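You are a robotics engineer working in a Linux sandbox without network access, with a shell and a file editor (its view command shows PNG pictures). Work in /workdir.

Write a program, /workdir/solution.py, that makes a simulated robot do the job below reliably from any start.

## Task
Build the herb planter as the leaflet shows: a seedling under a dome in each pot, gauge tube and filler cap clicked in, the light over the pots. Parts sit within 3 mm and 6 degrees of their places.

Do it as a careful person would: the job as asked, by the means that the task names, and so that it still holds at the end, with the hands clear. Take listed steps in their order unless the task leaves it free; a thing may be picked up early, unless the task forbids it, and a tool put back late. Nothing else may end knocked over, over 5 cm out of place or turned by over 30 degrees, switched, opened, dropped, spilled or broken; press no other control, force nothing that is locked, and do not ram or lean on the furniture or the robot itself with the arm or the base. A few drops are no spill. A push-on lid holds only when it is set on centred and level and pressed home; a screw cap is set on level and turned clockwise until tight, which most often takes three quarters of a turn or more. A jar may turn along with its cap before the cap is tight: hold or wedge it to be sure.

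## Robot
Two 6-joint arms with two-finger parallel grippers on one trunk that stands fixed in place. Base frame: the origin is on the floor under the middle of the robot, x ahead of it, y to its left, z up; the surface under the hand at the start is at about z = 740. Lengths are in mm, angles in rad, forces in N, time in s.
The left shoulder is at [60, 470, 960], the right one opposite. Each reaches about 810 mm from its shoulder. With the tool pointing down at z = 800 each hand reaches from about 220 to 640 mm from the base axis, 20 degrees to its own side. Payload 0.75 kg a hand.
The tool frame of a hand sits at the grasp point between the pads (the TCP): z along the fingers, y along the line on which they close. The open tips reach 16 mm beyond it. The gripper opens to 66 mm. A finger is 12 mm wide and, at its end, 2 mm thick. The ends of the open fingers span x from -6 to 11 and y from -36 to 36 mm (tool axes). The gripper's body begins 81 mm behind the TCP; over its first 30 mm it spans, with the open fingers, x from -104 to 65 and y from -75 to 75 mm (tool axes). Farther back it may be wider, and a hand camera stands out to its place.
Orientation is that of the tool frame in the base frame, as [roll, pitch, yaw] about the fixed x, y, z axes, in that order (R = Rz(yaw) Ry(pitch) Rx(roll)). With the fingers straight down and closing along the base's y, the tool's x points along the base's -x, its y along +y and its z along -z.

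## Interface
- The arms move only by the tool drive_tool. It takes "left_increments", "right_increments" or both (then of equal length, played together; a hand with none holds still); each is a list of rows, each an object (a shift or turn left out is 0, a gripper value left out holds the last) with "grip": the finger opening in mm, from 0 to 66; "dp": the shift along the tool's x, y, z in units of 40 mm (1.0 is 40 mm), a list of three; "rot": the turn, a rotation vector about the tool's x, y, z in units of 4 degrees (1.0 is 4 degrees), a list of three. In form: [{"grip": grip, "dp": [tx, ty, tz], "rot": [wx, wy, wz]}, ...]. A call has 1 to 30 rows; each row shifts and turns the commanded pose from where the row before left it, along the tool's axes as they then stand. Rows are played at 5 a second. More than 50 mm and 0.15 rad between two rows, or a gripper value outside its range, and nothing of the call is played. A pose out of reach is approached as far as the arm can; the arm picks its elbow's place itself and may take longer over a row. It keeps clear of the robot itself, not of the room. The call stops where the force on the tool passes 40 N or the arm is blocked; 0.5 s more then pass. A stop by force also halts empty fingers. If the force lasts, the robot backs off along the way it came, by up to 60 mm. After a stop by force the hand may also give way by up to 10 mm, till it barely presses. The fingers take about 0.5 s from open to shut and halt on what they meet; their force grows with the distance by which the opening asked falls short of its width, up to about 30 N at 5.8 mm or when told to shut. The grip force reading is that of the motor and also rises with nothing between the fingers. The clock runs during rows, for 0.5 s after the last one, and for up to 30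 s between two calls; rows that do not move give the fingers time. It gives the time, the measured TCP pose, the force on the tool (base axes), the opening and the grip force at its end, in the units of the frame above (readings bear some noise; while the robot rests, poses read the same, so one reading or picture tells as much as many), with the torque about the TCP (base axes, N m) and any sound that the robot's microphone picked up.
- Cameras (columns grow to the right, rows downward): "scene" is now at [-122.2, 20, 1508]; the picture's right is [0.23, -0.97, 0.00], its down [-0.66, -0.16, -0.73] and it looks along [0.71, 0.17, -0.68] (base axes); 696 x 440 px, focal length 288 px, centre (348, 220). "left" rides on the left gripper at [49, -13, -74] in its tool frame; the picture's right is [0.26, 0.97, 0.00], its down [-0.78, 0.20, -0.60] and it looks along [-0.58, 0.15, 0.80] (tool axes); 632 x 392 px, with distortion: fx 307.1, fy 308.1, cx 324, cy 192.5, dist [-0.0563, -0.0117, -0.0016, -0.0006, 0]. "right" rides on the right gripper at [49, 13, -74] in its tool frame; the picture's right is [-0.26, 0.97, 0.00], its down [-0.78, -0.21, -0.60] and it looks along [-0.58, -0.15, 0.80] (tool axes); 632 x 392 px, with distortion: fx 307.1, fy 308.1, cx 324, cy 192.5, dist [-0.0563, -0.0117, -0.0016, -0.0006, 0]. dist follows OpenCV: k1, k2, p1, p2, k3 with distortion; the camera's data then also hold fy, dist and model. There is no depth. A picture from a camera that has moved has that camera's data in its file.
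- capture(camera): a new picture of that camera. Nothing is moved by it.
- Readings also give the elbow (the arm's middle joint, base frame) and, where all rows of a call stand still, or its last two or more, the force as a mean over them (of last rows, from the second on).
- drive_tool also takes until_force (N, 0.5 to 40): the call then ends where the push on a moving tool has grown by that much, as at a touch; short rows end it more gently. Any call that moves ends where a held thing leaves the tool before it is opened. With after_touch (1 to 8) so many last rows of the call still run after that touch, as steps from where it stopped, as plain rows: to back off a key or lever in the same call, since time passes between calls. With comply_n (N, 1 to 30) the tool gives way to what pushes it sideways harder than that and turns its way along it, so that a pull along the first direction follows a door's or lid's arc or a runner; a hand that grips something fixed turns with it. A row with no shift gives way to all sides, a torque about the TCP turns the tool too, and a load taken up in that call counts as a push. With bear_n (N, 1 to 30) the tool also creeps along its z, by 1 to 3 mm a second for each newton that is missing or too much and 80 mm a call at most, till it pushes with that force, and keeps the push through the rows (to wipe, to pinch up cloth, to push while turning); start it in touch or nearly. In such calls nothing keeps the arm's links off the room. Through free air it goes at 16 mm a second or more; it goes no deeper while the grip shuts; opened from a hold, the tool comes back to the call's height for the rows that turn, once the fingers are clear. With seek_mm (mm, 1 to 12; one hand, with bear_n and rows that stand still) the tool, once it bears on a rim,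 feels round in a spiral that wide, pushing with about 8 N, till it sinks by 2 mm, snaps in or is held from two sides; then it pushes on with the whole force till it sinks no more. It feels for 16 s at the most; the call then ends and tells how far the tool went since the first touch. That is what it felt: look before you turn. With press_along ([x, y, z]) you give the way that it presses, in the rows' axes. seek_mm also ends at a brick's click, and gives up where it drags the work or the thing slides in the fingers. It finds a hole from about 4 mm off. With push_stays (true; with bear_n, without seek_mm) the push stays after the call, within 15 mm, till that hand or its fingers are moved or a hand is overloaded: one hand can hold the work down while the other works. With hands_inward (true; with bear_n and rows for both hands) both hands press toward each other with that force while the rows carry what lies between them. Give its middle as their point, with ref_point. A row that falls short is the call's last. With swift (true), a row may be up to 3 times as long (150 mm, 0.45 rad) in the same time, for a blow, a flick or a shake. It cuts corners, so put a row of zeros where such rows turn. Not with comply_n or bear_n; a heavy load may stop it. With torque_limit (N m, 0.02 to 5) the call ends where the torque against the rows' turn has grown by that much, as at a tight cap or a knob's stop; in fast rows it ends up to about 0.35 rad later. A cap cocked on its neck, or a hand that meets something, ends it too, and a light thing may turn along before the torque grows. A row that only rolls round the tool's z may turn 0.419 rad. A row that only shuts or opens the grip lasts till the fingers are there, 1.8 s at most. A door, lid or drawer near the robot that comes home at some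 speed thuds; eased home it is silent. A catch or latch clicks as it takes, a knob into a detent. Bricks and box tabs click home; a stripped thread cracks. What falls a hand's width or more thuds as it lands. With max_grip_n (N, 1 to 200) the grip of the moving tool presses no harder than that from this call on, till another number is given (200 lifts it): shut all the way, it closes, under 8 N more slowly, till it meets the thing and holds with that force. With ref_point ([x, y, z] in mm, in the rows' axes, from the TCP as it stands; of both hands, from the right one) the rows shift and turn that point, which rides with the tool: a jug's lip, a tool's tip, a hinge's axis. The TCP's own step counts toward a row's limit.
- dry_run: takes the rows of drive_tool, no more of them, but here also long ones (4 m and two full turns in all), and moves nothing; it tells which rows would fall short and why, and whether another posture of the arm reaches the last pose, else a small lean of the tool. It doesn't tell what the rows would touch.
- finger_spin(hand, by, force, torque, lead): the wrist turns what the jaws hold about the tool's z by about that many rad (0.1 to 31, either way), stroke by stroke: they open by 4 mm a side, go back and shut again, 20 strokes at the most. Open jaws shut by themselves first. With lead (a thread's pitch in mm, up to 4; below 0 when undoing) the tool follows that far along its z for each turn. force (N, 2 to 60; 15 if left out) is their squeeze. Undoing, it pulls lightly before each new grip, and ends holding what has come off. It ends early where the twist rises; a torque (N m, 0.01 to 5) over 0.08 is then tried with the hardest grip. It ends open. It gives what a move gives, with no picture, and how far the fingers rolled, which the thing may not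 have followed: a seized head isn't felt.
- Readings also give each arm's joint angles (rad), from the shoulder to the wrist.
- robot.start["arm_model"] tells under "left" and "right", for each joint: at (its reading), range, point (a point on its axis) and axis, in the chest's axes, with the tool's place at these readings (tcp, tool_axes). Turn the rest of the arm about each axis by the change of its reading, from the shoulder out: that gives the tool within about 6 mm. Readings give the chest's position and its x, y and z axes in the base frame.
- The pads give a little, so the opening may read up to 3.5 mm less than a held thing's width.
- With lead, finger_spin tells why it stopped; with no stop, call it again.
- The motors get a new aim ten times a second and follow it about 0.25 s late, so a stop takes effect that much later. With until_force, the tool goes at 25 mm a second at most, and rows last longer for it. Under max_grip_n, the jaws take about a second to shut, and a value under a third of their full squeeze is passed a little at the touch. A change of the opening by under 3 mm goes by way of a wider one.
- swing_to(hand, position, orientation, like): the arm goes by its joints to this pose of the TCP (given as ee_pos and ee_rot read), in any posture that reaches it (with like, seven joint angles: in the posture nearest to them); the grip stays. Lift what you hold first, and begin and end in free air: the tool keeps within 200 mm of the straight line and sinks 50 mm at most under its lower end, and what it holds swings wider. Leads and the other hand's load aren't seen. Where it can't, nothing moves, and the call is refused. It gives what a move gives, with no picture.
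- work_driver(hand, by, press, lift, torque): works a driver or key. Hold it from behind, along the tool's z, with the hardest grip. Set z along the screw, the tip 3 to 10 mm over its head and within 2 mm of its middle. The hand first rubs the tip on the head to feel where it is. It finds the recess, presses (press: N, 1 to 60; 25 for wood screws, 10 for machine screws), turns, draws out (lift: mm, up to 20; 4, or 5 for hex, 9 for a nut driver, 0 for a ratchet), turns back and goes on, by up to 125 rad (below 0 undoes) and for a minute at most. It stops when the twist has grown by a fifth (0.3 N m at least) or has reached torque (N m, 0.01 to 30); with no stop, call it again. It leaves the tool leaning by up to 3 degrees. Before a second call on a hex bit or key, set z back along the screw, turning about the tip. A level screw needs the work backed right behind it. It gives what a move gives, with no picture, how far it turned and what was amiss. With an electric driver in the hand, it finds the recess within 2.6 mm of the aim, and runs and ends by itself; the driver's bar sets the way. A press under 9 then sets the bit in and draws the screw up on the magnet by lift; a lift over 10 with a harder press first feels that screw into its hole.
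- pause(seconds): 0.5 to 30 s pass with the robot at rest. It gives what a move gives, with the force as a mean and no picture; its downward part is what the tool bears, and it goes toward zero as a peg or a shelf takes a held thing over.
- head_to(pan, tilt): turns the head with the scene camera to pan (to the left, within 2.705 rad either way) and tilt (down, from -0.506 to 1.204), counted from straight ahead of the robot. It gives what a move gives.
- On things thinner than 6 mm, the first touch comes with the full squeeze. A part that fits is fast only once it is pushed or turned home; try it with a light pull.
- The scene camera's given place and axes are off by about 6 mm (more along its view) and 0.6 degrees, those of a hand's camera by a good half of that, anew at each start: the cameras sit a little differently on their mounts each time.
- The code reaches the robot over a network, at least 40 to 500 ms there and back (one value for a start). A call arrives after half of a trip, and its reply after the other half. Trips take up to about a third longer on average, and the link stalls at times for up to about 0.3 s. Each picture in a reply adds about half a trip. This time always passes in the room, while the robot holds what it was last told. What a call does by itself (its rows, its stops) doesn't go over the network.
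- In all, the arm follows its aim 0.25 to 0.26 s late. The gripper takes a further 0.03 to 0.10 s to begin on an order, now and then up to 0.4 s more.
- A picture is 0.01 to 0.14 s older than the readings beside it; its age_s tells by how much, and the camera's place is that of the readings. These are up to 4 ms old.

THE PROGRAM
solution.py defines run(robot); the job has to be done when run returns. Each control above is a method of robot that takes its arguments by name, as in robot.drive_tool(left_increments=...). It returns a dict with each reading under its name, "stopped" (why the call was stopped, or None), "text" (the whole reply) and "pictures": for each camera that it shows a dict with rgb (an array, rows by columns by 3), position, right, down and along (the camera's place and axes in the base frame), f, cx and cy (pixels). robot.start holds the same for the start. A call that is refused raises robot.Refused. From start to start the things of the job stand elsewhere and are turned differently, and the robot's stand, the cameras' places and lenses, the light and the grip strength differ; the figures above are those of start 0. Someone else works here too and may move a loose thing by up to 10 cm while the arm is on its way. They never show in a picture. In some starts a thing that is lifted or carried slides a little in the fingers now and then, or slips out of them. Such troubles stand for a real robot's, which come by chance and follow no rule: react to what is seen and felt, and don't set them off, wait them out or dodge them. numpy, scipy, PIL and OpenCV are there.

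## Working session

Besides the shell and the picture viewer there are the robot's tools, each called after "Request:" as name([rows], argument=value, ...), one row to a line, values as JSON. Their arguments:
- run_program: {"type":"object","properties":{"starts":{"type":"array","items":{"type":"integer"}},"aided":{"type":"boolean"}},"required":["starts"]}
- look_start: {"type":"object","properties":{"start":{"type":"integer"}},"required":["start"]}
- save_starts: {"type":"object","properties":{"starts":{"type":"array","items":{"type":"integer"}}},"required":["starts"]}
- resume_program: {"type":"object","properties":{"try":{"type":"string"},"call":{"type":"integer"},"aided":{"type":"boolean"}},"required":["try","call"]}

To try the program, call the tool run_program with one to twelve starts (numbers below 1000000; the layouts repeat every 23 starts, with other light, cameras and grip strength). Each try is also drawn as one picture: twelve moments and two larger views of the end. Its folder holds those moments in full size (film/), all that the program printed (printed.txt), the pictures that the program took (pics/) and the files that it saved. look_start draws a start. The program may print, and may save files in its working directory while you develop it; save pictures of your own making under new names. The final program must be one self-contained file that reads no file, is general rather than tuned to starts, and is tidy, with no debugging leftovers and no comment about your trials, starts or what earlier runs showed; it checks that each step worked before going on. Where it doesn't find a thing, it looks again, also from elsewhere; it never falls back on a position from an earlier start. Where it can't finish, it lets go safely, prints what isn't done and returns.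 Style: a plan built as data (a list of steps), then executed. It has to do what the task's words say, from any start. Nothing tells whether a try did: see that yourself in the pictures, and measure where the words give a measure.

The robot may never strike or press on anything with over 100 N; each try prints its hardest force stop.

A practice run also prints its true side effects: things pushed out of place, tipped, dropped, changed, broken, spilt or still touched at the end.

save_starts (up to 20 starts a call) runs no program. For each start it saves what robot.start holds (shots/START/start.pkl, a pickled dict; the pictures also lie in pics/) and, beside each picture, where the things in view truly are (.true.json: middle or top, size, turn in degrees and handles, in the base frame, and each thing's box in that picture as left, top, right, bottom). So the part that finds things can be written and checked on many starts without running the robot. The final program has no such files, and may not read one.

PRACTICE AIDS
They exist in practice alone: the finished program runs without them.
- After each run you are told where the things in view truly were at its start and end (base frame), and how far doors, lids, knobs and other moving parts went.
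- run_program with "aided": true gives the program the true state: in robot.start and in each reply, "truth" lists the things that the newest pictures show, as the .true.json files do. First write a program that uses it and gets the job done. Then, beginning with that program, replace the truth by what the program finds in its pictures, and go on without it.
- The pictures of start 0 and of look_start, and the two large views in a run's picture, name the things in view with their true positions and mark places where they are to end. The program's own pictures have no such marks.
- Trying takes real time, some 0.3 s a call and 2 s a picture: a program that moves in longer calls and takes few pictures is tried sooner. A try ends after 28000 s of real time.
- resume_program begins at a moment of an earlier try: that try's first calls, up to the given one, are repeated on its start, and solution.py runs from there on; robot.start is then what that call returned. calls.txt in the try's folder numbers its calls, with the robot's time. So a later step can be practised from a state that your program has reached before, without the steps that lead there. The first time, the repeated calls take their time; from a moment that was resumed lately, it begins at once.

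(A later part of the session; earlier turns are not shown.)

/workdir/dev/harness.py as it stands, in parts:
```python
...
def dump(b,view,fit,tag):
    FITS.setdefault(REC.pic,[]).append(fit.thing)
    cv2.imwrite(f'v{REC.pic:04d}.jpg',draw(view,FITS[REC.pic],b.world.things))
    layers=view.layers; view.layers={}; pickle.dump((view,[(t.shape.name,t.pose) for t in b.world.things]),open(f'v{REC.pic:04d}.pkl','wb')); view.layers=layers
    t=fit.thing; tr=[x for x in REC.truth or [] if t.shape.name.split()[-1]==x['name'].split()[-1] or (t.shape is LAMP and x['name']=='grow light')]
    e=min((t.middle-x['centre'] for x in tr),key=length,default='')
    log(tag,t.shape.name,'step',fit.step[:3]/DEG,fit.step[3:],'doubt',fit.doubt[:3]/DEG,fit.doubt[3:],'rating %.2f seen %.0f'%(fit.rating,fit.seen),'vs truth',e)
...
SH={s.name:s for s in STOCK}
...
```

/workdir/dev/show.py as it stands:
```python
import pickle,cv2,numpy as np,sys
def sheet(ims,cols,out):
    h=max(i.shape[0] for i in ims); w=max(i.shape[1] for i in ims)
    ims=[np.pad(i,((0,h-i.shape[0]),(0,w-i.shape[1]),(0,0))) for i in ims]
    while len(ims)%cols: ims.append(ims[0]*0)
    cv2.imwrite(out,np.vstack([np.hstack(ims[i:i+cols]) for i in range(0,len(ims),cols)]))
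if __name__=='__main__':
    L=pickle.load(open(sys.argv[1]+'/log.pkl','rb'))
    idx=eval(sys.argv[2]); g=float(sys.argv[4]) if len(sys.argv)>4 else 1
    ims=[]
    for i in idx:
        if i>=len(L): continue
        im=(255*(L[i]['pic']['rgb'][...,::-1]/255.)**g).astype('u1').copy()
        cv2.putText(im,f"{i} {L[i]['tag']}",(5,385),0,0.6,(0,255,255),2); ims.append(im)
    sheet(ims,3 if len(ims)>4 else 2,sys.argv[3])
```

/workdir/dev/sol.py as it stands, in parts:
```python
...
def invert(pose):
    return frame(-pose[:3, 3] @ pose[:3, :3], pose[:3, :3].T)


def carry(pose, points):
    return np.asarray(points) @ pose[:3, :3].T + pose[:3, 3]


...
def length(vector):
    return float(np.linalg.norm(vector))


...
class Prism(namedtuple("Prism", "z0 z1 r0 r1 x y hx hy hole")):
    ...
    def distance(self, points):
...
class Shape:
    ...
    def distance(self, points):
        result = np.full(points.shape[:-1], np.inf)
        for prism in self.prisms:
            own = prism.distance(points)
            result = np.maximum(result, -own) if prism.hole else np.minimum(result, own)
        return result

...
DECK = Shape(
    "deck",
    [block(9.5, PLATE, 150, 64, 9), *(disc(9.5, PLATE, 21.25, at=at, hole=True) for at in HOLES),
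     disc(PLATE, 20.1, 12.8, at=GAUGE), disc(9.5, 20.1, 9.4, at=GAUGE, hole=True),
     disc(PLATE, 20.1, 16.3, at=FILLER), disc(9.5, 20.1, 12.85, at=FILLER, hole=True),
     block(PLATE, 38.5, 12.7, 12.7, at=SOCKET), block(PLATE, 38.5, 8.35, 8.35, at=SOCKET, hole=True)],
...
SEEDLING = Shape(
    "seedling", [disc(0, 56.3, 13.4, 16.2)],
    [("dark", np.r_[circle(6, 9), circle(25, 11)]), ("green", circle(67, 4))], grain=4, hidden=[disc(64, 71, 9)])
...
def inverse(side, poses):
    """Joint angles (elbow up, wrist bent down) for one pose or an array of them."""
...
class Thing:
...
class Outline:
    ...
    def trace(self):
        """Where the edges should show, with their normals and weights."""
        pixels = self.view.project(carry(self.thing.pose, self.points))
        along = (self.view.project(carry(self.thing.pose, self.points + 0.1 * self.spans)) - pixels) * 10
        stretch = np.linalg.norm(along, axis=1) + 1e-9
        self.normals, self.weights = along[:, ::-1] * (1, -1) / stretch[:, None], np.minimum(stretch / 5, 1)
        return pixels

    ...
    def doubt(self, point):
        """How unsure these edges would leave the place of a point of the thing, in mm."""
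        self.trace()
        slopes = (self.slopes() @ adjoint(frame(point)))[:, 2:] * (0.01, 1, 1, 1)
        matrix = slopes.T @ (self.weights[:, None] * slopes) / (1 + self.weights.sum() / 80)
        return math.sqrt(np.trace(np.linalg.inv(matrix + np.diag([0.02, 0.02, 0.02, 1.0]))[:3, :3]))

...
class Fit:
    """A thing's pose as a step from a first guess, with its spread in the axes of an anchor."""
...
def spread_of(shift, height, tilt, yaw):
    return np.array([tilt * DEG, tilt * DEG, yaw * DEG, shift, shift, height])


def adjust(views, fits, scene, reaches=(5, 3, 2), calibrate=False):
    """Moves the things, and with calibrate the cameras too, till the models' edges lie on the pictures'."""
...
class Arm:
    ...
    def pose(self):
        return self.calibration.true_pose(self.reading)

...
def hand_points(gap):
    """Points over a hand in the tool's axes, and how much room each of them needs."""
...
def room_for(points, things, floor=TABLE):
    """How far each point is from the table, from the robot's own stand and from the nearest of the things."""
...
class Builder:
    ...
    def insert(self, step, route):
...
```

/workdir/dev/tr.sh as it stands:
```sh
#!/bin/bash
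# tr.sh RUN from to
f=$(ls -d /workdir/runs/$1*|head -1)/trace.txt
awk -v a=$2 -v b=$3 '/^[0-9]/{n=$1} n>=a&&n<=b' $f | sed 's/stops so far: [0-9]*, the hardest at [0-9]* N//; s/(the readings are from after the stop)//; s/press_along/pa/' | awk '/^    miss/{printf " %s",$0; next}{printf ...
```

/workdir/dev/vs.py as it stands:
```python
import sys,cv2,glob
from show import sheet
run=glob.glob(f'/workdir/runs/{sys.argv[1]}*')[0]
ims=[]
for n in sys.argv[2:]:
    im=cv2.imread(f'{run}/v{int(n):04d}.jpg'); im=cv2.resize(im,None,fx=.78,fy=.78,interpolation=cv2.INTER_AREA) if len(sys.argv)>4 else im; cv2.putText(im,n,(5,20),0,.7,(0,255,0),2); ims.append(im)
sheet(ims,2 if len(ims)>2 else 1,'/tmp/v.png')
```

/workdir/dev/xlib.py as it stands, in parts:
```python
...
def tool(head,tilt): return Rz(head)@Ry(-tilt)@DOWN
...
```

View /tmp/v.png

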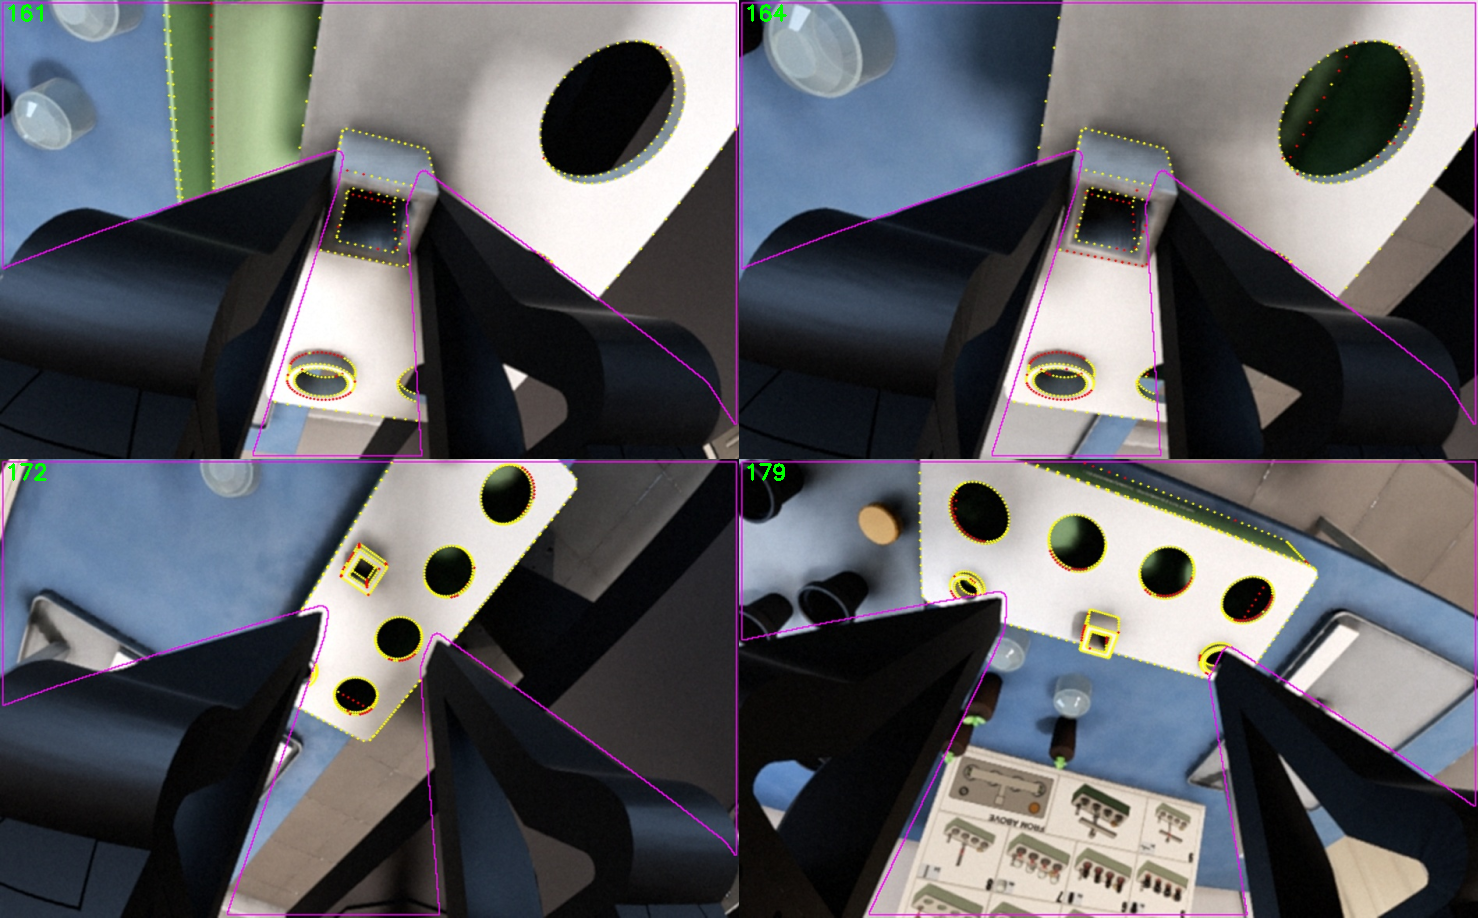

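```bash
cd /workdir/dev; cat > t54.py <<'E'
from harness import *
import re
rows=[]
for d in sorted(glob.glob('/workdir/runs/03[23]_*')):
    n=None; pic=None; rest=None; touch=None; load=None
    for l in open(d+'/trace.txt'):
        if l[0].isdigit():
            n=int(l.split()[0])
        if l.strip().startswith('load'): pic=n; load=re.findall(r'\[([^\]]*)\]',l)[1]; rat=float(l.split('rating')[1].split()[0]); name=l.split('load')[1].split('step')[0].strip()
        if 'touched' in l and 'on' not in l: touch=np.array(l.split('[')[1].split(']')[0].split(),float)
        if 'rested' in l: rest=(pic,np.array(l.split('[')[1].split(']')[0].split(),float),name,load,rat,touch)
        if 'CHECKPOINT' in l and rest:
            pic,miss,name,load,rat,touch=rest; rest=None
            if name in ('deck',): continue
            view,things=pickle.load(open(f'{d}/v{pic:04d}.pkl','rb')); things=[Thing(SH[a],p) for a,p in things]
            deck=[t for t in things if t.shape is DECK][0]; before=deck.pose
            held=min((t for t in things if t.shape.name==name),key=lambda t:length(t.middle-view.tool[:3,3]))
            fit=Fit(deck,spread_of(2,3,0.15,0.3)); adjust([view],[fit],things,(6,4,3,2,2))
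            at=carry(deck.pose@invert(before),held.pose[:3,3]*(1,1,0)+(0,0,806))-(held.pose[:3,3]*(1,1,0)+(0,0,806))
            rows.append((d.split('/')[-1],name,miss[2],touch[2],*at,fit.doubt[5],fit.seen,float(load.split()[2])))
pickle.dump(rows,open('/tmp/r54.pkl','wb'))
for name in dict.fromkeys(r[1] for r in rows):
    a=np.array([r[2:] for r in rows if r[1]==name]); print(name,len(a),'rest %.1f sd %.1f'%(a[:,0].mean(),a[:,0].std()),'touch %.1f sd %.1f'%(a[:,1].mean(),a[:,1].std()),'dz %.1f sd %.1f'%(a[:,4].mean(),a[:,4].std()),'corr %.2f'%np.corrcoef(a[:,0],a[:,4])[0,1],'sd after %.1f'%(a[:,0]-a[:,4]).std(),'lat',a[:,2:4].std(0),'doubt %.1f'%a[:,5].mean(),'corr load %.2f'%np.corrcoef(a[:,0],a[:,7])[0,1])
    if name in('filler cap','gauge tube'): print(a[:,[0,1,4,7]].T)
E
python t54.py
```

```text
float 23 rest 1.2 sd 0.8 touch 12.7 sd 24.4 dz -0.0 sd 0.5 corr 0.38 sd after 0.7 lat [0.2 0.1] doubt 0.7 corr load -0.21
filler cap 23 rest 0.9 sd 2.6 touch 4.1 sd 2.8 dz -0.4 sd 0.7 corr 0.31 sd after 2.5 lat [0.2 0.2] doubt 0.3 corr load -0.22
[[ 0.9  1.4  1.4  0.1  0.6 -0.2  1.3  0.9 -4.5  1.   0.6  3.   0.6 -0.  -2.6 -0.2  0.2  2.2  0.3 10.9  1.3  1.2  0.6]
 [ 6.3  6.2  2.2  1.5  1.8  1.5  6.2  5.8  6.3  2.1  7.2  7.9  2.   0.8  1.1  0.7  6.   3.1  1.5 11.   5.5  5.8  1.6]
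 [-0.4 -1.4  0.7 -0.6 -0.6 -0.7 -1.1 -0.9 -1.3  0.3 -0.3  1.  -0.1 -0.7  0.1 -0.6 -0.7  0.6 -1.  -0.  -1.5 -0.  -0.7]
 [-0.5  0.1  0.8  0.8  0.7  0.2 -0.5 -0.1 -1.   0.3  0.4  0.2  0.3  2.1  1.   1.5 -0.2  0.3  0.4 -1.   2.7  0.4  0.6]]
gauge tube 21 rest -0.1 sd 4.5 touch 1.7 sd 3.6 dz -0.3 sd 0.6 corr 0.18 sd after 4.4 lat [0.3 0.1] doubt 0.5 corr load -0.39
[[  0.7   0.9   2.    0.5   2.1   0.7   0.6   0.4   1.1   0.6   1.1   1.2   0.7   0.9   1.8 -20.1   1.2   1.3   0.2   0.8  -0.3]
 [  0.7   0.7   6.    0.5   4.8   1.7   0.7   0.4   1.2   0.6   5.8   1.2   5.2   1.    6.7 -10.5   1.3   6.7   0.3   1.1  -0.7]
 [  0.3  -0.2  -1.1  -1.3  -0.3  -0.    0.2  -0.4  -0.1  -0.1  -0.    0.7  -1.4   0.5  -0.4  -0.8  -0.8   0.6  -0.4  -1.   -0.1]
 [ -0.2  -0.3  -2.    0.6  -1.1   0.5  -0.1  -0.5  -0.    0.3  -0.5  -0.3  -0.4  -0.7  -0.8   1.   -0.1   0.6   0.9   0.5   1.6]]
dome 80 rest 1.6 sd 1.1 touch 4.0 sd 3.5 dz -0.2 sd 0.6 corr 0.18 sd after 1.1 lat [0.2 0.2] doubt 0.3 corr load -0.25
post 19 rest 0.7 sd 1.5 touch 2.2 sd 6.1 dz -0.6 sd 0.4 corr 0.35 sd after 1.4 lat [0.2 0.3] doubt 0.6 corr load -0.26
lamp 19 rest 0.9 sd 1.1 touch 1.0 sd 1.9 dz -0.1 sd 1.0 corr 0.00 sd after 1.4 lat [0.3 0.5] doubt 1.2 corr load 0.05
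```

```bash
cd /workdir/dev; python - <<'E'
import pickle
for r in pickle.load(open('/tmp/r54.pkl','rb')):
    if abs(r[2]-1)>3.2: print(r[:4])
E
./tr.sh 033_start65 226 310 200 | grep -v "capture" | grep -E "touched|pressed|rested|load|CHECK|verdict|refit deck" | cut -c1-60 | sed 's/doubt.*//' | tr '\n' '|'; echo; ./tr.sh 033_start65 226 242 200 | grep -v capture
```

```text
('032_start6', 'filler cap', np.float64(-4.5), np.float64(6.3))
('032_start6', 'dome', np.float64(4.5), np.float64(7.6))
('032_start7', 'post', np.float64(-2.4), np.float64(-2.2))
('032_start8', 'lamp', np.float64(4.8), np.float64(3.3))
('033_start60', 'filler cap', np.float64(-2.6), np.float64(1.1))
('033_start61', 'gauge tube', np.float64(-20.1), np.float64(-10.5))
('033_start65', 'filler cap', np.float64(10.9), np.float64(11.0))
 load filler cap step [-0.2 -1.7 0.1] [-0.2 -0.1 -0.8] | refit deck step [ 0. 0. -0.2] [-0.8 -0.1 0. ] | load filler cap step [-0.1 -1.6 0.1] [-0.1 -0.1 -0.9] | refit deck step [ 0. 0. -0.] [0. 0.3 0. ] | touched [-0.3 -0.2 6. ]| pressed 8.0 [-1.9 -2.9 5.3]| rested [-1.6 -1.7 5.1]| load filler cap step [-0.3 -2.5 0.1] [ 0.2 0. -1.3] | refit deck step [ 0. 0. -0.1] [ 0.3 -0.1 0. ] | touched [-0.4 0.8 5.7]| pressed 8.0 [-2. -1.4 4.7]| rested [-1. -0.2 4.6]| load filler cap step [ 0.1 -2.5 -0. ] [ 0.1 -0.1 -1. ] doub| refit deck step [0. 0. 0.] [0.3 0.7 0. ] | touched [0.1 2.1 8.5]| pressed 8.0 [-1.6 -0.8 4.7]| rested [-0.8 0.3 4.3]| load filler cap step [ 0.1 -3.8 -0. ] [ 0.2 0.1 -1.2] | refit deck step [0. 0. 0.] [0. 0. 0.] | touched [1.1 2.3 5.6]| pressed 8.0 [0.5 0.5 5.8]| rested [1.3 2. 5.8]| load filler cap step [ 0.7 -3.8 -0.2] [ 0.2 -0.1 -1. ] doub| refit deck step [0. 0. 0.] [0. 0. 0.] | touched [ 1.3 3.5 11.2]| pressed 8.0 [-0.4 0.4 11.1]| rested [-0.2 0.9 11.3]|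 load filler cap step [ 0.6 -4.6 -0.2] [ 0.4 0. -1.2] | refit deck step [0. 0. 0.] [0. 0. 0.] | touched [-0.4 1.7 11.3]| pressed 8.0 [-1.5 0.1 11.1]| rested [-1. 1.3 11.3]| load filler cap step [ 0.6 -4.8 -0.2] [ 0.3 -0. -1. ] | refit deck step [0. 0. 0.] [0. 0. 0.] | touched [ 1.2 2.3 11. ]| pressed 8.0 [-0.3 0.2 10.8]| rested [ 0.1 1.4 10.9]|

226 574s r 15 [ 334.3 -153.3 835.3] F [0.7 0.4 3.2] gap 42.1 0.1 
 refit filler cap step [ 0. 0. -0.] [ 0.1 -0.7 0. ] doubt [0.1 0.1 0. ] [0.3 0.1 0.6] rating 1.05 seen 65 vs truth 
228 577s r 11 [ 338.6 -145.2 793.3] F [-0.3 -0.4 2.5] gap 49.1 0.1 
229 579s r 7 [ 336.8 -147.8 788.8] F [-1.8 -2.2 2.8] gap 49.1 0.1 miss [-2. -3.3 -2.1] [-0.1 0.4 0.2]
 refit filler cap step [0. 0. 0.] [-0. 0.2 0. ] doubt [0.1 0.1 0. ] [0.4 0.1 0.3] rating 0.79 seen 93 vs truth 
231 582s r 6 [ 338.5 -145.5 783.5] F [-1.3 -3.2 2.7] gap 49.1 0.1 miss [-0.1 -1.2 -0.3] [ 0.1 0.1 -0.1]
232 583s r 5 [ 337.6 -143.9 774.2] F [-2.3 -2.7 3.1] gap 49.1 0.1 
 lowered [-0.8 0.3 -0.9]
233 585s r 4 [ 338.4 -143.5 767.3] F [-1. -2.2 2.5] gap 49.1 0.1 
 lowered [0.2 0.6 0.5]
234 586s r 3 [ 339. -142.7 767.4] F [-2.2 -2.3 2.3] gap 32.5 32.6 
235 589s r 9 [ 344.5 -139.4 798.7] F [ 1.6 2.7 -4.6] gap 32.5 32.4 
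236 594s r 18 [357.4 132.4 850.5] F [-0.4 -0.2 2.9] gap 32.3 32.0 
 load filler cap step [-0.2 -1.7 0.1] [-0.2 -0.1 -0.8] doubt [0.8 0.3 0.9] [0.2 0.2 0.4] rating 0.85 seen 67 vs truth 
 refit deck step [ 0. 0. -0.2] [-0.8 -0.1 0. ] doubt [0.1 0.1 0.2] [0.3 0.1 0.2] rating 0.93 seen 143 vs truth 
238 597s r 7 [375.9 164.2 837.1] F [ -5.4 -11.5 2.2] gap 32.3 31.4 
239 599s r 7 [379.7 168.1 844.1] F [1.2 1.9 1.7] gap 32.3 31.5 miss [ 1.5 0.4 -0.1] [ 0.3 0.2 -0. ]
 load filler cap step [-0.1 -1.6 0.1] [-0.1 -0.1 -0.9] doubt [0.8 0.3 0.9] [0.2 0.2 0.5] rating 0.82 seen 67 vs truth 
 refit deck step [ 0. 0. -0.] [0. 0.3 0. ] doubt [0.1 0.1 0.2] [0.4 0.2 0.3] rating 0.96 seen 133 vs truth 
241 602s r 7 [380.1 168.6 842.4] F [0.5 1.7 2.1] gap 32.3 31.6 miss [2. 0.6 4.7] [ 0.5 -0.2 -0. ]
242 604s r 6 [377.7 168.6 837.1] F [-1.6 -5.4 0.9] gap 32.3 31.7 miss [-0.8 0.2 -1.2] [-0.3 -0.1 -0.2]
```

```bash
cd /workdir/dev; for d in /workdir/runs/03[23]*; do echo -n "$(basename $d): "; awk '/CHECKPOINT float/{f=1} /CHECKPOINT gauge/{f=0} f&&/route/{printf "<%s %s t%s> ", $3,$6,$8} f&&/heard/{printf "%s! ", $NF} f&&/touched|pressed/{gsub(/[\[\]]/," "); printf "%s%s:%.1f ", substr($1,1,1), ($1=="pressed"?int($2):""), $NF} ' $d/trace.txt | tr -s ' ' | cut -c1-260; echo; done | grep -v '^$'
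```

```text
032_start1: <filler right t39> t:6.3 p8:3.2 p10:3.0 p16:2.4 snap! p22:1.4 <gauge right t0> snap! t:0.7 
032_start10: <filler right t39> t:6.2 p8:2.7 p10:2.6 snap! p16:1.2 <gauge right t0> snap! t:0.7 
032_start11: <filler left t16> t:2.2 p8:2.3 p10:2.3 p16:2.2 snap! p22:1.4 <gauge right t32> <gauge right t32> t:6.0 snap! p4:1.4 
032_start12: <filler right t16> t:1.5 p8:0.9 p10:0.8 snap! p16:-0.0 <gauge right t24> snap! t:0.5 
032_start13: <filler right t16> <filler left t16> t:1.8 p8:1.8 p10:1.8 p16:1.6 snap! p22:0.6 pop! snap! <gauge right t32> <gauge right t32> <gauge right t32> t:4.8 p4:3.2 snap! p10:1.1 
032_start3: <filler right t16> t:1.5 p8:0.9 p10:0.7 snap! p16:-0.4 <gauge right t0> t:1.7 snap! p3:0.6 
032_start4: <filler right t32> t:6.2 p8:3.6 p10:2.6 p16:2.6 p22:2.3 p27:2.2 snap! <gauge right t16> snap! t:0.7 
032_start5: <filler right t24> t:5.8 p8:2.6 p10:2.4 p16:1.5 snap! p22:1.0 pop! snap! <gauge right t0> snap! t:0.4 
032_start6: <filler right t24> t:5.0 p8:3.0 p10:2.9 snap! p16:2.3 pop! <filler left t0> t:2.0 p8:2.0 p10:1.9 p16:1.8 p22:1.9 p27:1.8 t:6.3 p8:4.4 p10:1.7 p16:1.3 p22:1.2 snap! p27:-4.1 <gauge right t0> snap! t:1.2 
032_start7: <filler right t16> t:2.1 p8:1.9 p10:1.9 p16:1.0 snap! p22:0.9 <gauge right t24> snap! t:0.6 
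032_start8: <filler right t45> t:7.2 p8:2.1 snap! p10:1.0 <gauge right t0> t:5.8 p3:3.3 snap! p10:1.1 
032_start9: 
033_start46: <filler right t24> t:7.9 p8:3.7 snap! p10:3.0 <gauge right t0> snap! t:1.2 
033_start48: <filler right t16> t:2.0 p8:1.2 p10:1.1 p16:1.0 snap! p22:0.7 <gauge right t24> t:5.2 snap! p3:0.8 
033_start55: <filler right t39> t:8.7 p8:3.4 snap! p10:2.0 <filler left t0> N! t:0.8 p8:0.8 p10:0.8 N! p16:-0.0 <gauge right t0> N! t:1.0 
033_start60: <filler right t8> t:1.1 p8:0.8 p10:0.7 snap! p16:-2.2 <gauge right t39> t:6.7 snap! p3:1.8 
033_start61: <filler right t8> t:0.7 p8:1.1 p10:0.9 snap! p16:0.0 <gauge right t0> <gauge left t32> t:5.8 p3:2.7 snap! p10:0.8 pop! <gauge left t0> snap! <gauge left t8> pop! <gauge left t0> <gauge left t0> t:-9.4 p3:-9.8 p10:-14.0 p16:-20.7 t:-10.9 p3:-11.6 p10:-16.8 t:-1
033_start62: <filler right t24> t:6.0 p8:1.5 snap! p10:0.1 <gauge right t0> snap! t:1.3 
033_start63: <filler right t24> t:3.1 p8:3.2 snap! p10:2.2 <gauge right t8> t:6.7 p3:3.6 snap! p10:1.3 
033_start64: <filler right t32> t:1.5 snap! p7:0.3 <gauge right t24> snap! t:0.3 
033_start65: <filler right t0> <filler right t39> t:6.0 p8:5.3 t:5.7 p8:4.7 t:8.5 p8:4.7 t:5.6 p8:5.8 t:11.2 p8:11.1 t:11.3 p8:11.1 t:11.0 p8:10.8 <filler right t0> <filler right t39> <filler right t0> <filler right t39> <filler right t0> <filler right t39> <filler right t
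033_start66: <filler right t8> t:5.5 p7:2.2 snap! p10:1.3 
033_start67: <filler right t24> t:5.8 p8:2.2 p10:1.9 snap! p16:1.3 <gauge right t24> snap! t:1.1 
033_start68: <filler right t24> t:1.6 snap! p8:0.6 <gauge right t8> snap! t:-0.7 
```

```bash
cd /workdir/dev; grep -ho "heard: [a-z, ]*" /workdir/runs/03[0-3]*/trace.txt | sort | uniq -c; ./tr.sh 033_start48 380 422 200 | grep -v "capture"
```

```text
      6 heard: pop
      1 heard: pop 
     57 heard: snap
      2 heard: snap 
      1 heard: thud 
      1 heard: thud, thud

380 925s r 9 [ 331.7 -459. 828.5] F [-0.8 -0.5 -4.6] gap 30.2 32.9 
381 931s r 19 [ 442.6 -242.3 930.6] F [-6.5 -4.1 -1.3] gap 30.2 33.5 
382 936s r 19 [340.2 56.4 894.4] F [ -6.9 -12. -1.5] gap 30.2 32.2 
 load seedling step [-0.1 -0.6 -0. ] [-0.1 -0.3 -1.4] doubt [0.3 0.3 1. ] [0.3 0.2 0.5] rating 0.77 seen 57 vs truth 
 refit deck step [0. 0. 0.2] [ 0.5 -0.2 0. ] doubt [0.1 0.1 0.1] [0.2 0.1 0.2] rating 0.95 seen 195 vs truth 
384 940s r 8 [302.1 32.7 890.9] F [7.9 5.1 5.9] gap 30.2 33.2 
385 942s r 7 [295.7 39.4 899.1] F [ 8. 1.3 10.5] gap 30.2 32.9 miss [12.9 -1.3 9.3] [ 0.8 -1.1 -0.6]
 load seedling step [ 0.1 -0.6 -0. ] [-0.3 -0.3 -1.2] doubt [0.4 0.3 1. ] [0.3 0.2 0.5] rating 0.65 seen 57 vs truth 
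 refit deck step [0. 0. 0.2] [-0.8 -0. 0. ] doubt [0.1 0.1 0.1] [0.2 0.2 0.3] rating 1.03 seen 126 vs truth 
387 946s r 6 [279.4 39.7 879.2] F [ 4.7 -0.3 4.5] gap 30.4 33.1 miss [-4.2 -1.8 -4.7] [-0.4 0.7 -0.3]
388 948s r 7 [277.9 41.6 880.3] F [ 4.8 -0.6 3.4] gap 30.4 32.8 miss [-4.7 0.3 -3.1] [-0.4 0.1 0.6]
389 950s r 7 [278.3 42. 879. ] F [ 4.4 -1.8 2.1] gap 30.4 33.4 miss [-3.2 0.8 -3.8] [-0.1 0.1 0.3]
390 952s r 7 [276.1 43.4 885.3] F [ 2.1 -4.5 1.9] gap 30.4 33.0 miss [-5.1 2.1 3.3] [0.1 0.2 0.2]
391 955s r 7 [276.4 44. 883.9] F [ 0.7 -5.4 1.9] gap 30.4 32.9 miss [-3.1 1.8 -0.7] [0. 0.1 0.2]
392 957s r 7 [277.2 42.7 882.3] F [-2.7 -8.7 0.3] gap 30.4 32.7 miss [-3.4 0.1 -1.6] [-0.3 0.4 0.3]
393 959s r 7 [278. 42.1 880.6] F [ 1.3 -1.5 0. ] gap 30.4 33.4 miss [-1.9 0.4 -2.5] [ 0. 0. -0.2]
394 962s r 6 [280.8 43.6 870.6] F [ 1.5 -1.2 3.4] gap 30.4 32.9 
 lowered [-2.1 2.7 4.8]
395 964s r 7 [284.3 47. 869.5] F [ 1. -2.3 18.6] gap 30.2 32.8 
 TROUBLE something is in the way of the right hand
396 965s r 3 [284.4 47.2 869.5] F [ 0.5 -1.4 20.5] gap 30.2 33.6 
397 968s r 10 [282.6 45.2 884.9] F [-0.3 -0.7 -3.7] gap 30.2 33.6 
398 969s r 0 {'position': [282.6, 45.2, 899.9], 'orientation': [3.13, 0.16, -2.03]} [281.9 41.8 889. ] F [-2.8 -5.7 -2.3] gap 30.2 32.7 
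399 974s r 15 [ 305.8 -183.9 825.6] F [0.9 2. 3.1] gap 30.2 32.7 
 load seedling step [-0.1 1.5 -0. ] [-0.8 -0.3 -1.9] doubt [0.3 0.3 1. ] [0.3 0.2 0.5] rating 0.86 seen 57 vs truth 
401 977s r 8 [ 307.5 -184.3 825.5] F [0.4 1. 2.1] gap 30.2 33.3 miss [ 0.7 -0.2 2.3] [-0.1 -0.1 -0.3]
402 979s r 6 [ 306.7 -184.8 812.6] F [1. 0.4 4.7] gap 30.2 32.8 
 lowered [-0.4 -0.5 -0.6]
403 982s r 9 {'bear_n': 3.0, 'pa': [0.2, 0.0, 0.98]} [ 307. -184.2 807.8] F [1.5 2.6 5.8] gap 30.2 33.3 
404 984s r 5 [ 305.1 -186. 808.2] F [ 0.4 1.4 -2.3] gap 30.2 32.5 
405 985s r 3 [ 303.2 -185.7 808. ] F [ 0. 0.1 -1.9] gap 40.2 0.1 
406 988s r 11 [ 305.2 -184. 849.7] F [ 0.3 -0.6 -3.6] gap 40.2 0.1 
407 990s r 0 {'position': [305.2, -184.0, 864.7], 'orientation': [-3.14, 0.19, -1.82]} [ 301. -188.2 852.7] F [ 1.7 1.1 -4.7] gap 40.2 0.0 
 route 0.4 seedling True right tilt 8 q [0.91, 0.31, 2.1, -0.15, 0.62, 0.76] [1.18, 0.74, 1.19, -0.06, 1.08, 0.39]
408 994s r 13 [ 285.6 -186.5 881.3] F [1.2 0.7 3.2] gap 40.2 0.1 
 refit seedling step [ 0. 0. -0.] [0.5 0.2 0. ] doubt [0.1 0.1 0. ] [0.3 0.2 0.8] rating 1.04 seen 64 vs truth 
410 997s r 6 [ 302.9 -187.8 849.5] F [0.2 0.2 2.3] gap 47.2 0.2 
411 999s r 6 [ 305.7 -185.8 846.8] F [0. 1. 2.6] gap 47.2 0.0 miss [ 1.4 0.3 -0.1] [ 0.2 0. -0.2]
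 refit seedling step [0. 0. 0.] [-0.1 -0. 0. ] doubt [0.1 0.1 0. ] [0.2 0.1 0.6] rating 0.84 seen 80 vs truth 
413 1002s r 6 [ 302.8 -185.5 840.5] F [0.7 0. 2.4] gap 47.2 0.0 miss [-1.4 0.6 0.6] [-0. -0.1 0.2]
414 1004s r 5 [ 304.7 -185.4 830.1] F [1.1 0.7 3.1] gap 47.2 0.0 
 lowered [0.4 0.7 0.4]
415 1006s r 5 [ 304.5 -186.8 817.9] F [0.9 0.3 3. ] gap 47.2 0.0 
 lowered [ 0.2 -0.7 -0.9]
416 1008s r 5 [ 304. -186. 807.3] F [1. 0.6 3.1] gap 47.2 0.1 
 lowered [-0.4 0.1 -0.7]
417 1009s r 3 [ 304. -185.8 807.1] F [-0.8 -0.6 3.3] gap 30.4 32.5 
418 1012s r 9 [ 304. -186.7 829.7] F [ 1.1 -0.4 -4.7] gap 30.4 33.0 
419 1017s r 14 [282.8 38.3 897.2] F [1.2 0.6 2.6] gap 30.4 33.5 
 load seedling step [-0.4 -1. 0.1] [ 1.6 0.2 -3.7] doubt [0.4 0.3 2. ] [0.3 0.3 0.7] rating 0.79 seen 57 vs truth 
 refit deck step [0. 0. 0.] [0. 0. 0.] doubt [0.1 0.1 0.1] [0.3 0.2 0.5] rating 0.55 seen 204 vs truth 
 refit deck step [0. 0. 0.3] [-29. 6.8 0. ] doubt [0.1 0.1 0.1] [0.1 0.1 0.4] rating 0.59 seen 301 vs truth 
 TROUBLE the deck is not where it was
421 1021s r 3 [282.8 38. 895. ] F [-1.1 -2.8 0.6] gap 30.4 33.0 
422 1024s r 10 [284.4 41.5 926. ] F [ 1.2 1.1 -4.2] gap 30.4 33.3 
```

```bash
cd /workdir/dev; python vs.py 033_start48 383 386 420 439; python - <<'E'
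import sys; sys.path.insert(0,'/workdir/dev')
from harness import *
d='/workdir/runs/033_start48'
for n in (383,386):
    view,things=pickle.load(open(f'{d}/v{n:04d}.pkl','rb')); things=[Thing(SH[a],p) for a,p in things]
    T=view.tool; print(T.round(2)); q=inverse('right',view.reading); print(q.round(2).tolist())
    pts,needs=hand_points(30); P=carry(T,pts); print('stand',room_for(P,[]).min(),P[room_for(P,[]).argmin()])
    held=min((t for t in things if t.shape is SEEDLING),key=lambda t:length(t.middle-T[:3,3])); L=carry(held.pose,SEEDLING.skin); print(held.pose[:3,3])
    for t in things:
        if t is not held and min(t.distance(P).min(),t.distance(L).min())<40: print(t.shape.name,t.pose[:3,3],t.distance(P).min().round(),t.distance(L).min().round())
raw=pickle.load(open(d+'/raw.pkl','rb'))
for r in raw:
    if r[0] in(384,385,394,395): print(r[3]['text'])
E
```

```text
[[ -0.5  -0.9   0.1 337.2]
 [ -0.9   0.5   0.1  54.6]
 [ -0.1  -0.   -1.  890.5]
 [  0.    0.    0.    1. ]]
[1.08, 0.87, 0.75, 0.01, 1.37, -0.02]
stand 90.48587993103956 [285.5  49.3 931. ]
[336.7  52.7 830.9]
trough [386.1   5.9 740. ] 74.0 31.0
deck [386.1   5.9 792. ] 58.0 25.0
pot [280.7  38.3 763. ] 61.0 25.0
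pot [343.9   3.8 763. ] 60.0 19.0
filler cap [305.9  92.9 804.1] 55.0 22.0
[[ -0.5  -0.9   0.1 293.2]
 [ -0.9   0.5   0.1  37.5]
 [ -0.1  -0.   -1.  895.5]
 [  0.    0.    0.    1. ]]
[1.14, 0.67, 1.11, -0.01, 1.18, 0.06]
stand 66.01628227497139 [261.   37.6 903.8]
[294.4  37.1 835.8]
trough [385.3   5.9 740. ] 79.0 35.0
deck [385.3   5.9 792. ] 73.0 29.0
pot [279.8  37.9 763. ] 63.0 19.0
pot [343.2   3.6 763. ] 66.0 29.0
filler cap [304.8  92.5 804.1] 66.0 29.0
clock: 939.8
left_ee_pos: [179.8, 556.6, 1019.0]
left_ee_rot: [-3.065, 0.016, -2.595]
left_contact_force: [-0.3, -0.8, -0.7]
left_wrist_torque: [0.0, 0.0, 0.02]
left_finger_gap: 57.8
left_grip_force: 0.1
left_joint angles: [-0.731, -0.719, 0.0, 2.313, 0.079, 1.548, -0.188]
left_elbow: [-54.1, 368.0, 1225.0]
right_ee_pos: [302.1, 32.7, 890.9]
right_ee_rot: [-3.136, 0.148, -2.058]
right_contact_force: [7.9, 5.1, 5.9]
right_wrist_torque: [-0.22, -0.08, 0.01]
right_finger_gap: 30.2
right_grip_force: 33.2
right_joint angles: [1.126, 0.686, 0.0, 1.108, -0.012, 1.201, 0.047]
right_elbow: [161.0, -257.1, 1155.0]
right joints allow a turn about the tool's z of: [2.967, -2.967]
chest position: [0.2, -0.1, 959.9]
chest axes: [[1.0, 0.0, -0.0001], [0.0, 1.0, 0.0], [0.0001, 0.0, 1.0]]
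head pan, tilt: [0.0, 0.85]
clock: 942.1
left_ee_pos: [179.8, 556.6, 1019.0]
left_ee_rot: [-3.065, 0.016, -2.595]
left_contact_force: [-0.2, 0.5, 0.4]
left_wrist_torque: [-0.03, 0.0, -0.02]
left_finger_gap: 57.8
left_grip_force: 0.0
left_joint angles: [-0.731, -0.719, 0.0, 2.313, 0.079, 1.548, -0.188]
left_elbow: [-54.1, 368.0, 1225.0]
right_ee_pos: [295.7, 39.4, 899.1]
right_ee_rot: [-3.14, 0.178, -2.05]
right_contact_force: [8.0, 1.3, 10.5]
right_wrist_torque: [-0.29, -0.27, 0.06]
right_finger_gap: 30.2
right_grip_force: 32.9
right_joint angles: [1.141, 0.668, 0.0, 1.112, -0.01, 1.185, 0.054]
right_elbow: [157.0, -257.9, 1157.9]
right joints allow a turn about the tool's z of: [2.967, -3.142]
chest position: [0.2, -0.2, 959.9]
chest axes: [[1.0, 0.0, -0.0001], [0.0, 1.0, 0.0001], [0.0001, -0.0001, 1.0]]
head pan, tilt: [0.0, 0.85]
clock: 961.5
left_ee_pos: [179.8, 556.6, 1019.0]
left_ee_rot: [-3.065, 0.016, -2.595]
left_contact_force: [0.6, -1.1, -0.3]
left_wrist_torque: [0.01, 0.0, 0.02]
left_finger_gap: 57.8
left_grip_force: 0.1
left_joint angles: [-0.731, -0.719, 0.0, 2.313, 0.079, 1.548, -0.188]
left_elbow: [-54.1, 368.0, 1225.0]
right_ee_pos: [280.8, 43.6, 870.6]
right_ee_rot: [3.129, 0.161, -2.04]
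right_contact_force: [1.5, -1.2, 3.4]
right_wrist_torque: [-0.24, -0.05, 0.0]
right_finger_gap: 30.4
right_grip_force: 32.9
right_joint angles: [1.164, 0.702, 0.0, 1.15, 0.003, 1.129, 0.059]
right_elbow: [155.0, -250.9, 1151.0]
right joints allow a turn about the tool's z of: [2.967, -2.967]
chest position: [0.1, -0.1, 959.9]
chest axes: [[1.0, 0.0, 0.0], [0.0, 1.0, 0.0], [0.0, 0.0, 1.0]]
head pan, tilt: [0.0, 0.85]
clock: 963.9
left_ee_pos: [179.8, 556.6, 1019.0]
left_ee_rot: [-3.065, 0.016, -2.595]
left_contact_force: [-0.3, 0.2, 0.2]
left_wrist_torque: [0.02, 0.01, -0.01]
left_finger_gap: 57.8
left_grip_force: 0.1
left_joint angles: [-0.731, -0.719, 0.0, 2.313, 0.079, 1.548, -0.188]
left_elbow: [-54.1, 368.0, 1225.0]
right_ee_pos: [284.3, 47.0, 869.5]
right_ee_rot: [3.124, 0.19, -2.028]
right_contact_force: [1.0, -2.3, 18.6]
right_wrist_torque: [-0.35, 0.21, 0.06]
right_finger_gap: 30.2
right_grip_force: 32.8
right_joint angles: [1.159, 0.696, 0.0, 1.166, 0.009, 1.089, 0.038]
right_elbow: [154.9, -252.0, 1152.1]
right joints allow a turn about the tool's z of: [2.967, -2.967]
chest position: [-0.1, -0.2, 959.9]
chest axes: [[1.0, 0.0, 0.0002], [0.0, 1.0, 0.0002], [-0.0002, -0.0002, 1.0]]
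head pan, tilt: [0.0, 0.85]
```

View /tmp/v.png

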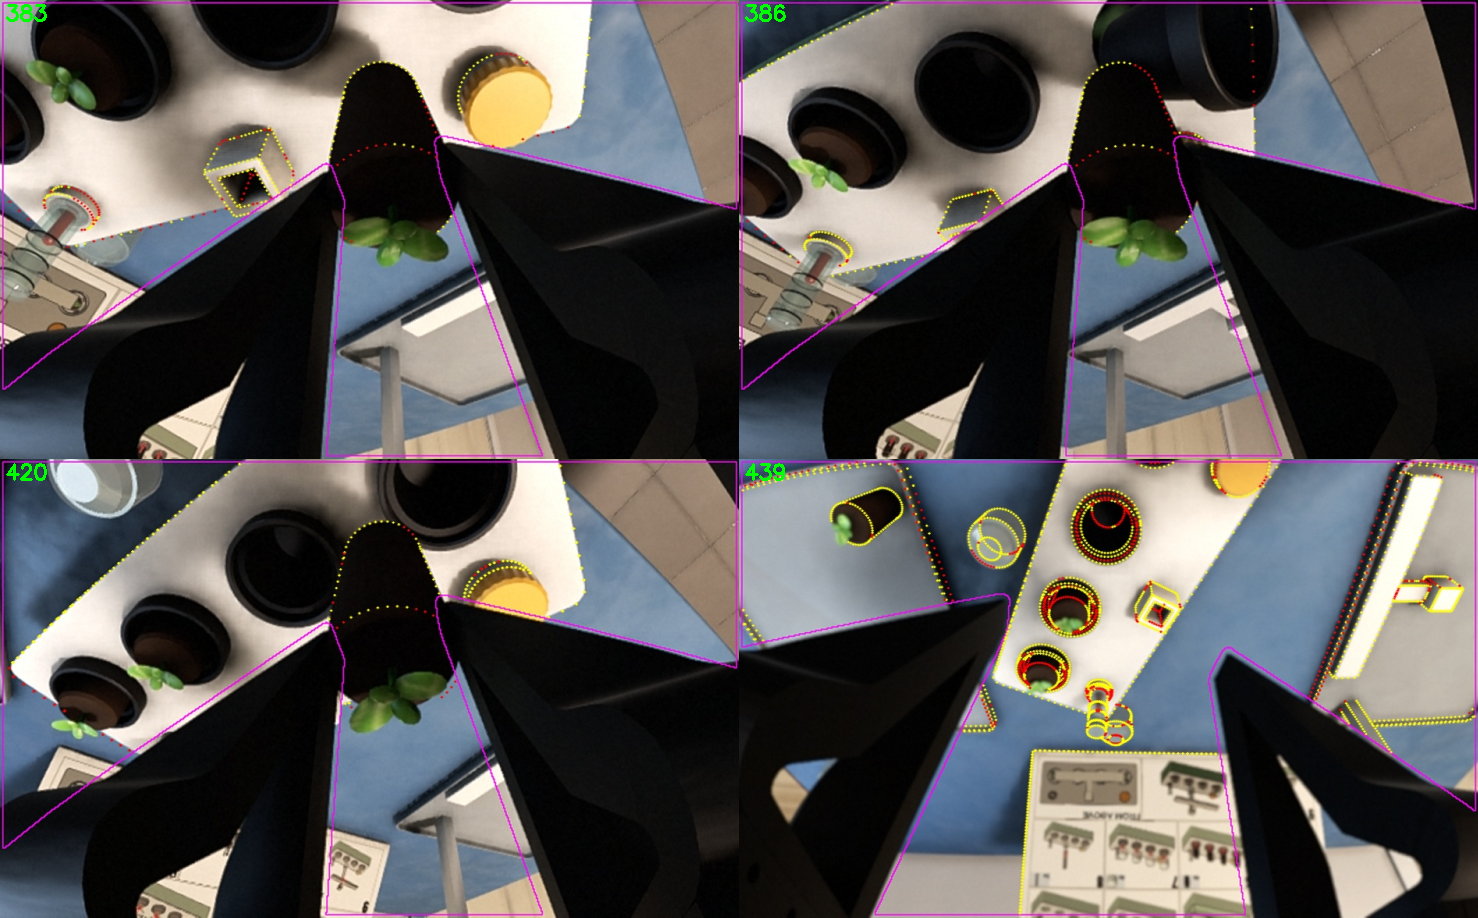

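```bash
cd /workdir/dev; grep -n -E "CHECKPOINT|verdict|fit_seated" /workdir/runs/033_start48/trace.txt | sed -n '8,40p' | tr -s ' ' | cut -c1-150; grep -h "verdict pot" /workdir/runs/03[23]*/trace.txt | grep True | awk '{print $5}' | sort -n | tr '\n' ' '; echo;  grep -h "verdict seedling" /workdir/runs/03[23]*/trace.txt | grep True | awk '{print $5}' | sort -n | tr '\n' ' '; echo; grep -h "verdict dome" /workdir/runs/03[23]*/trace.txt | grep True | awk '{print $5}' | sort -n | head -40 | tr '\n' ' '
```

```text
224: CHECKPOINT float 147
286: fit_seated filler cap step [ 0.3 -0.1 0. ] [ 0.4 0.7 -0. ] doubt [0.7 0.8 2. ] [0.5 0.6 0.6] rating 1.03 seen 62 vs truth 
287: verdict filler cap rating 1.03 True
288: CHECKPOINT filler cap 181
342: fit_seated gauge tube step [ 0.1 0.9 -0. ] [0.5 0.1 0.5] doubt [0.4 0.7 2. ] [0.7 0.4 1. ] rating 1.18 seen 142 vs truth 
343: verdict gauge tube rating 1.18 True
344: CHECKPOINT gauge tube 211
390: fit_seated pot step [ 0.4 -0.4 0. ] [ 0.3 -0.6 0.3] doubt [0.8 0.8 2. ] [0.8 0.7 0.6] rating 1.07 seen 223 vs truth 
391: verdict pot 4 rating 1.07 True
392: CHECKPOINT pot 4 237
440: fit_seated pot step [-0.5 0.5 0. ] [-0.5 -0.4 0.6] doubt [0.7 0.7 2. ] [0.6 0.8 0.5] rating 1.08 seen 221 vs truth 
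441: verdict pot 3 rating 1.08 True
442: CHECKPOINT pot 3 264
485: fit_seated pot step [-1.6 0. -0. ] [ 0.2 -1.1 1. ] doubt [0.5 0.8 2. ] [0.6 0.5 0.6] rating 1.00 seen 241 vs truth 
486: verdict pot 2 rating 1.00 True
487: CHECKPOINT pot 2 289
531: fit_seated pot step [-1.1 -0.6 0. ] [ 0.1 -0.7 0.9] doubt [1. 0.9 2. ] [0.8 0.9 0.6] rating 0.90 seen 237 vs truth 
532: verdict pot 1 rating 0.90 True
533: CHECKPOINT pot 1 314
582: fit_seated seedling step [-0.3 1.1 0. ] [-0.2 -0.3 -0.2] doubt [1.1 1. 2. ] [1.1 1.2 1. ] rating 0.84 seen 45 vs truth 
583: verdict seedling 4 rating 0.84 True
584: CHECKPOINT seedling 4 342
632: fit_seated seedling step [-0.5 1.6 -0. ] [ 0.1 -0. -0.8] doubt [1. 0.9 2. ] [1.1 1.1 0.9] rating 0.90 seen 44 vs truth 
633: verdict seedling 3 rating 0.90 True
634: CHECKPOINT seedling 3 369
809: fit_seated seedling step [ 0.9 1.3 -0. ] [ 0.2 -0.5 0.2] doubt [1.1 1. 2. ] [1.1 1.2 1.1] rating 0.87 seen 44 vs truth 
810: verdict seedling 1 rating 0.87 True
811: CHECKPOINT seedling 1 472
865: fit_seated seedling step [ 1.2 0.2 -0. ] [ 0.1 -1.1 -1.8] doubt [0.8 0.7 2. ] [0.6 0.8 1.1] rating 0.74 seen 55 vs truth 
866: verdict seedling 2 rating 0.74 True
867: CHECKPOINT seedling 2 502
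947: fit_seated dome step [ 1.1 -0.2 -0. ] [0.5 1.4 0.1] doubt [0.7 0.7 2. ] [0.5 0.5 0.6] rating 0.95 seen 86 vs truth 
948: verdict dome 4 rating 0.95 True
0.63 0.67 0.77 0.77 0.81 0.83 0.83 0.85 0.86 0.87 0.87 0.87 0.89 0.89 0.90 0.91 0.91 0.91 0.92 0.93 0.93 0.93 0.94 0.95 0.97 0.97 0.99 0.99 1.00 1.00 1.01 1.01 1.01 1.02 1.02 1.03 1.03 1.04 1.04 1.05 1.05 1.05 1.06 1.06 1.06 1.06 1.07 1.07 1.08 1.08 1.09 1.10 1.10 1.11 1.11 1.12 1.14 1.14 1.14 1.14 1.14 1.16 1.16 1.17 1.17 1.17 1.17 1.17 1.19 1.20 1.20 1.21 1.21 1.21 1.22 1.23 1.24 1.24 1.27 1.27 1.28 1.29 1.31 
0.74 0.74 0.74 0.74 0.75 0.76 0.76 0.77 0.78 0.78 0.78 0.78 0.79 0.79 0.80 0.80 0.80 0.80 0.81 0.81 0.81 0.81 0.82 0.82 0.82 0.83 0.83 0.83 0.83 0.84 0.84 0.84 0.84 0.84 0.85 0.85 0.85 0.85 0.85 0.86 0.87 0.87 0.87 0.87 0.87 0.87 0.87 0.88 0.88 0.89 0.89 0.89 0.90 0.90 0.90 0.90 0.90 0.91 0.91 0.91 0.91 0.91 0.92 0.92 0.92 0.93 0.93 0.93 0.94 0.94 0.94 0.95 0.95 0.96 0.97 0.98 0.99 0.99 1.00 1.01 
0.56 0.56 0.64 0.66 0.67 0.72 0.73 0.73 0.73 0.74 0.75 0.75 0.75 0.76 0.76 0.77 0.78 0.78 0.78 0.78 0.79 0.79 0.79 0.80 0.80 0.81 0.81 0.81 0.82 0.82 0.82 0.82 0.83 0.83 0.83 0.84 0.84 0.84 0.84 0.84 
```

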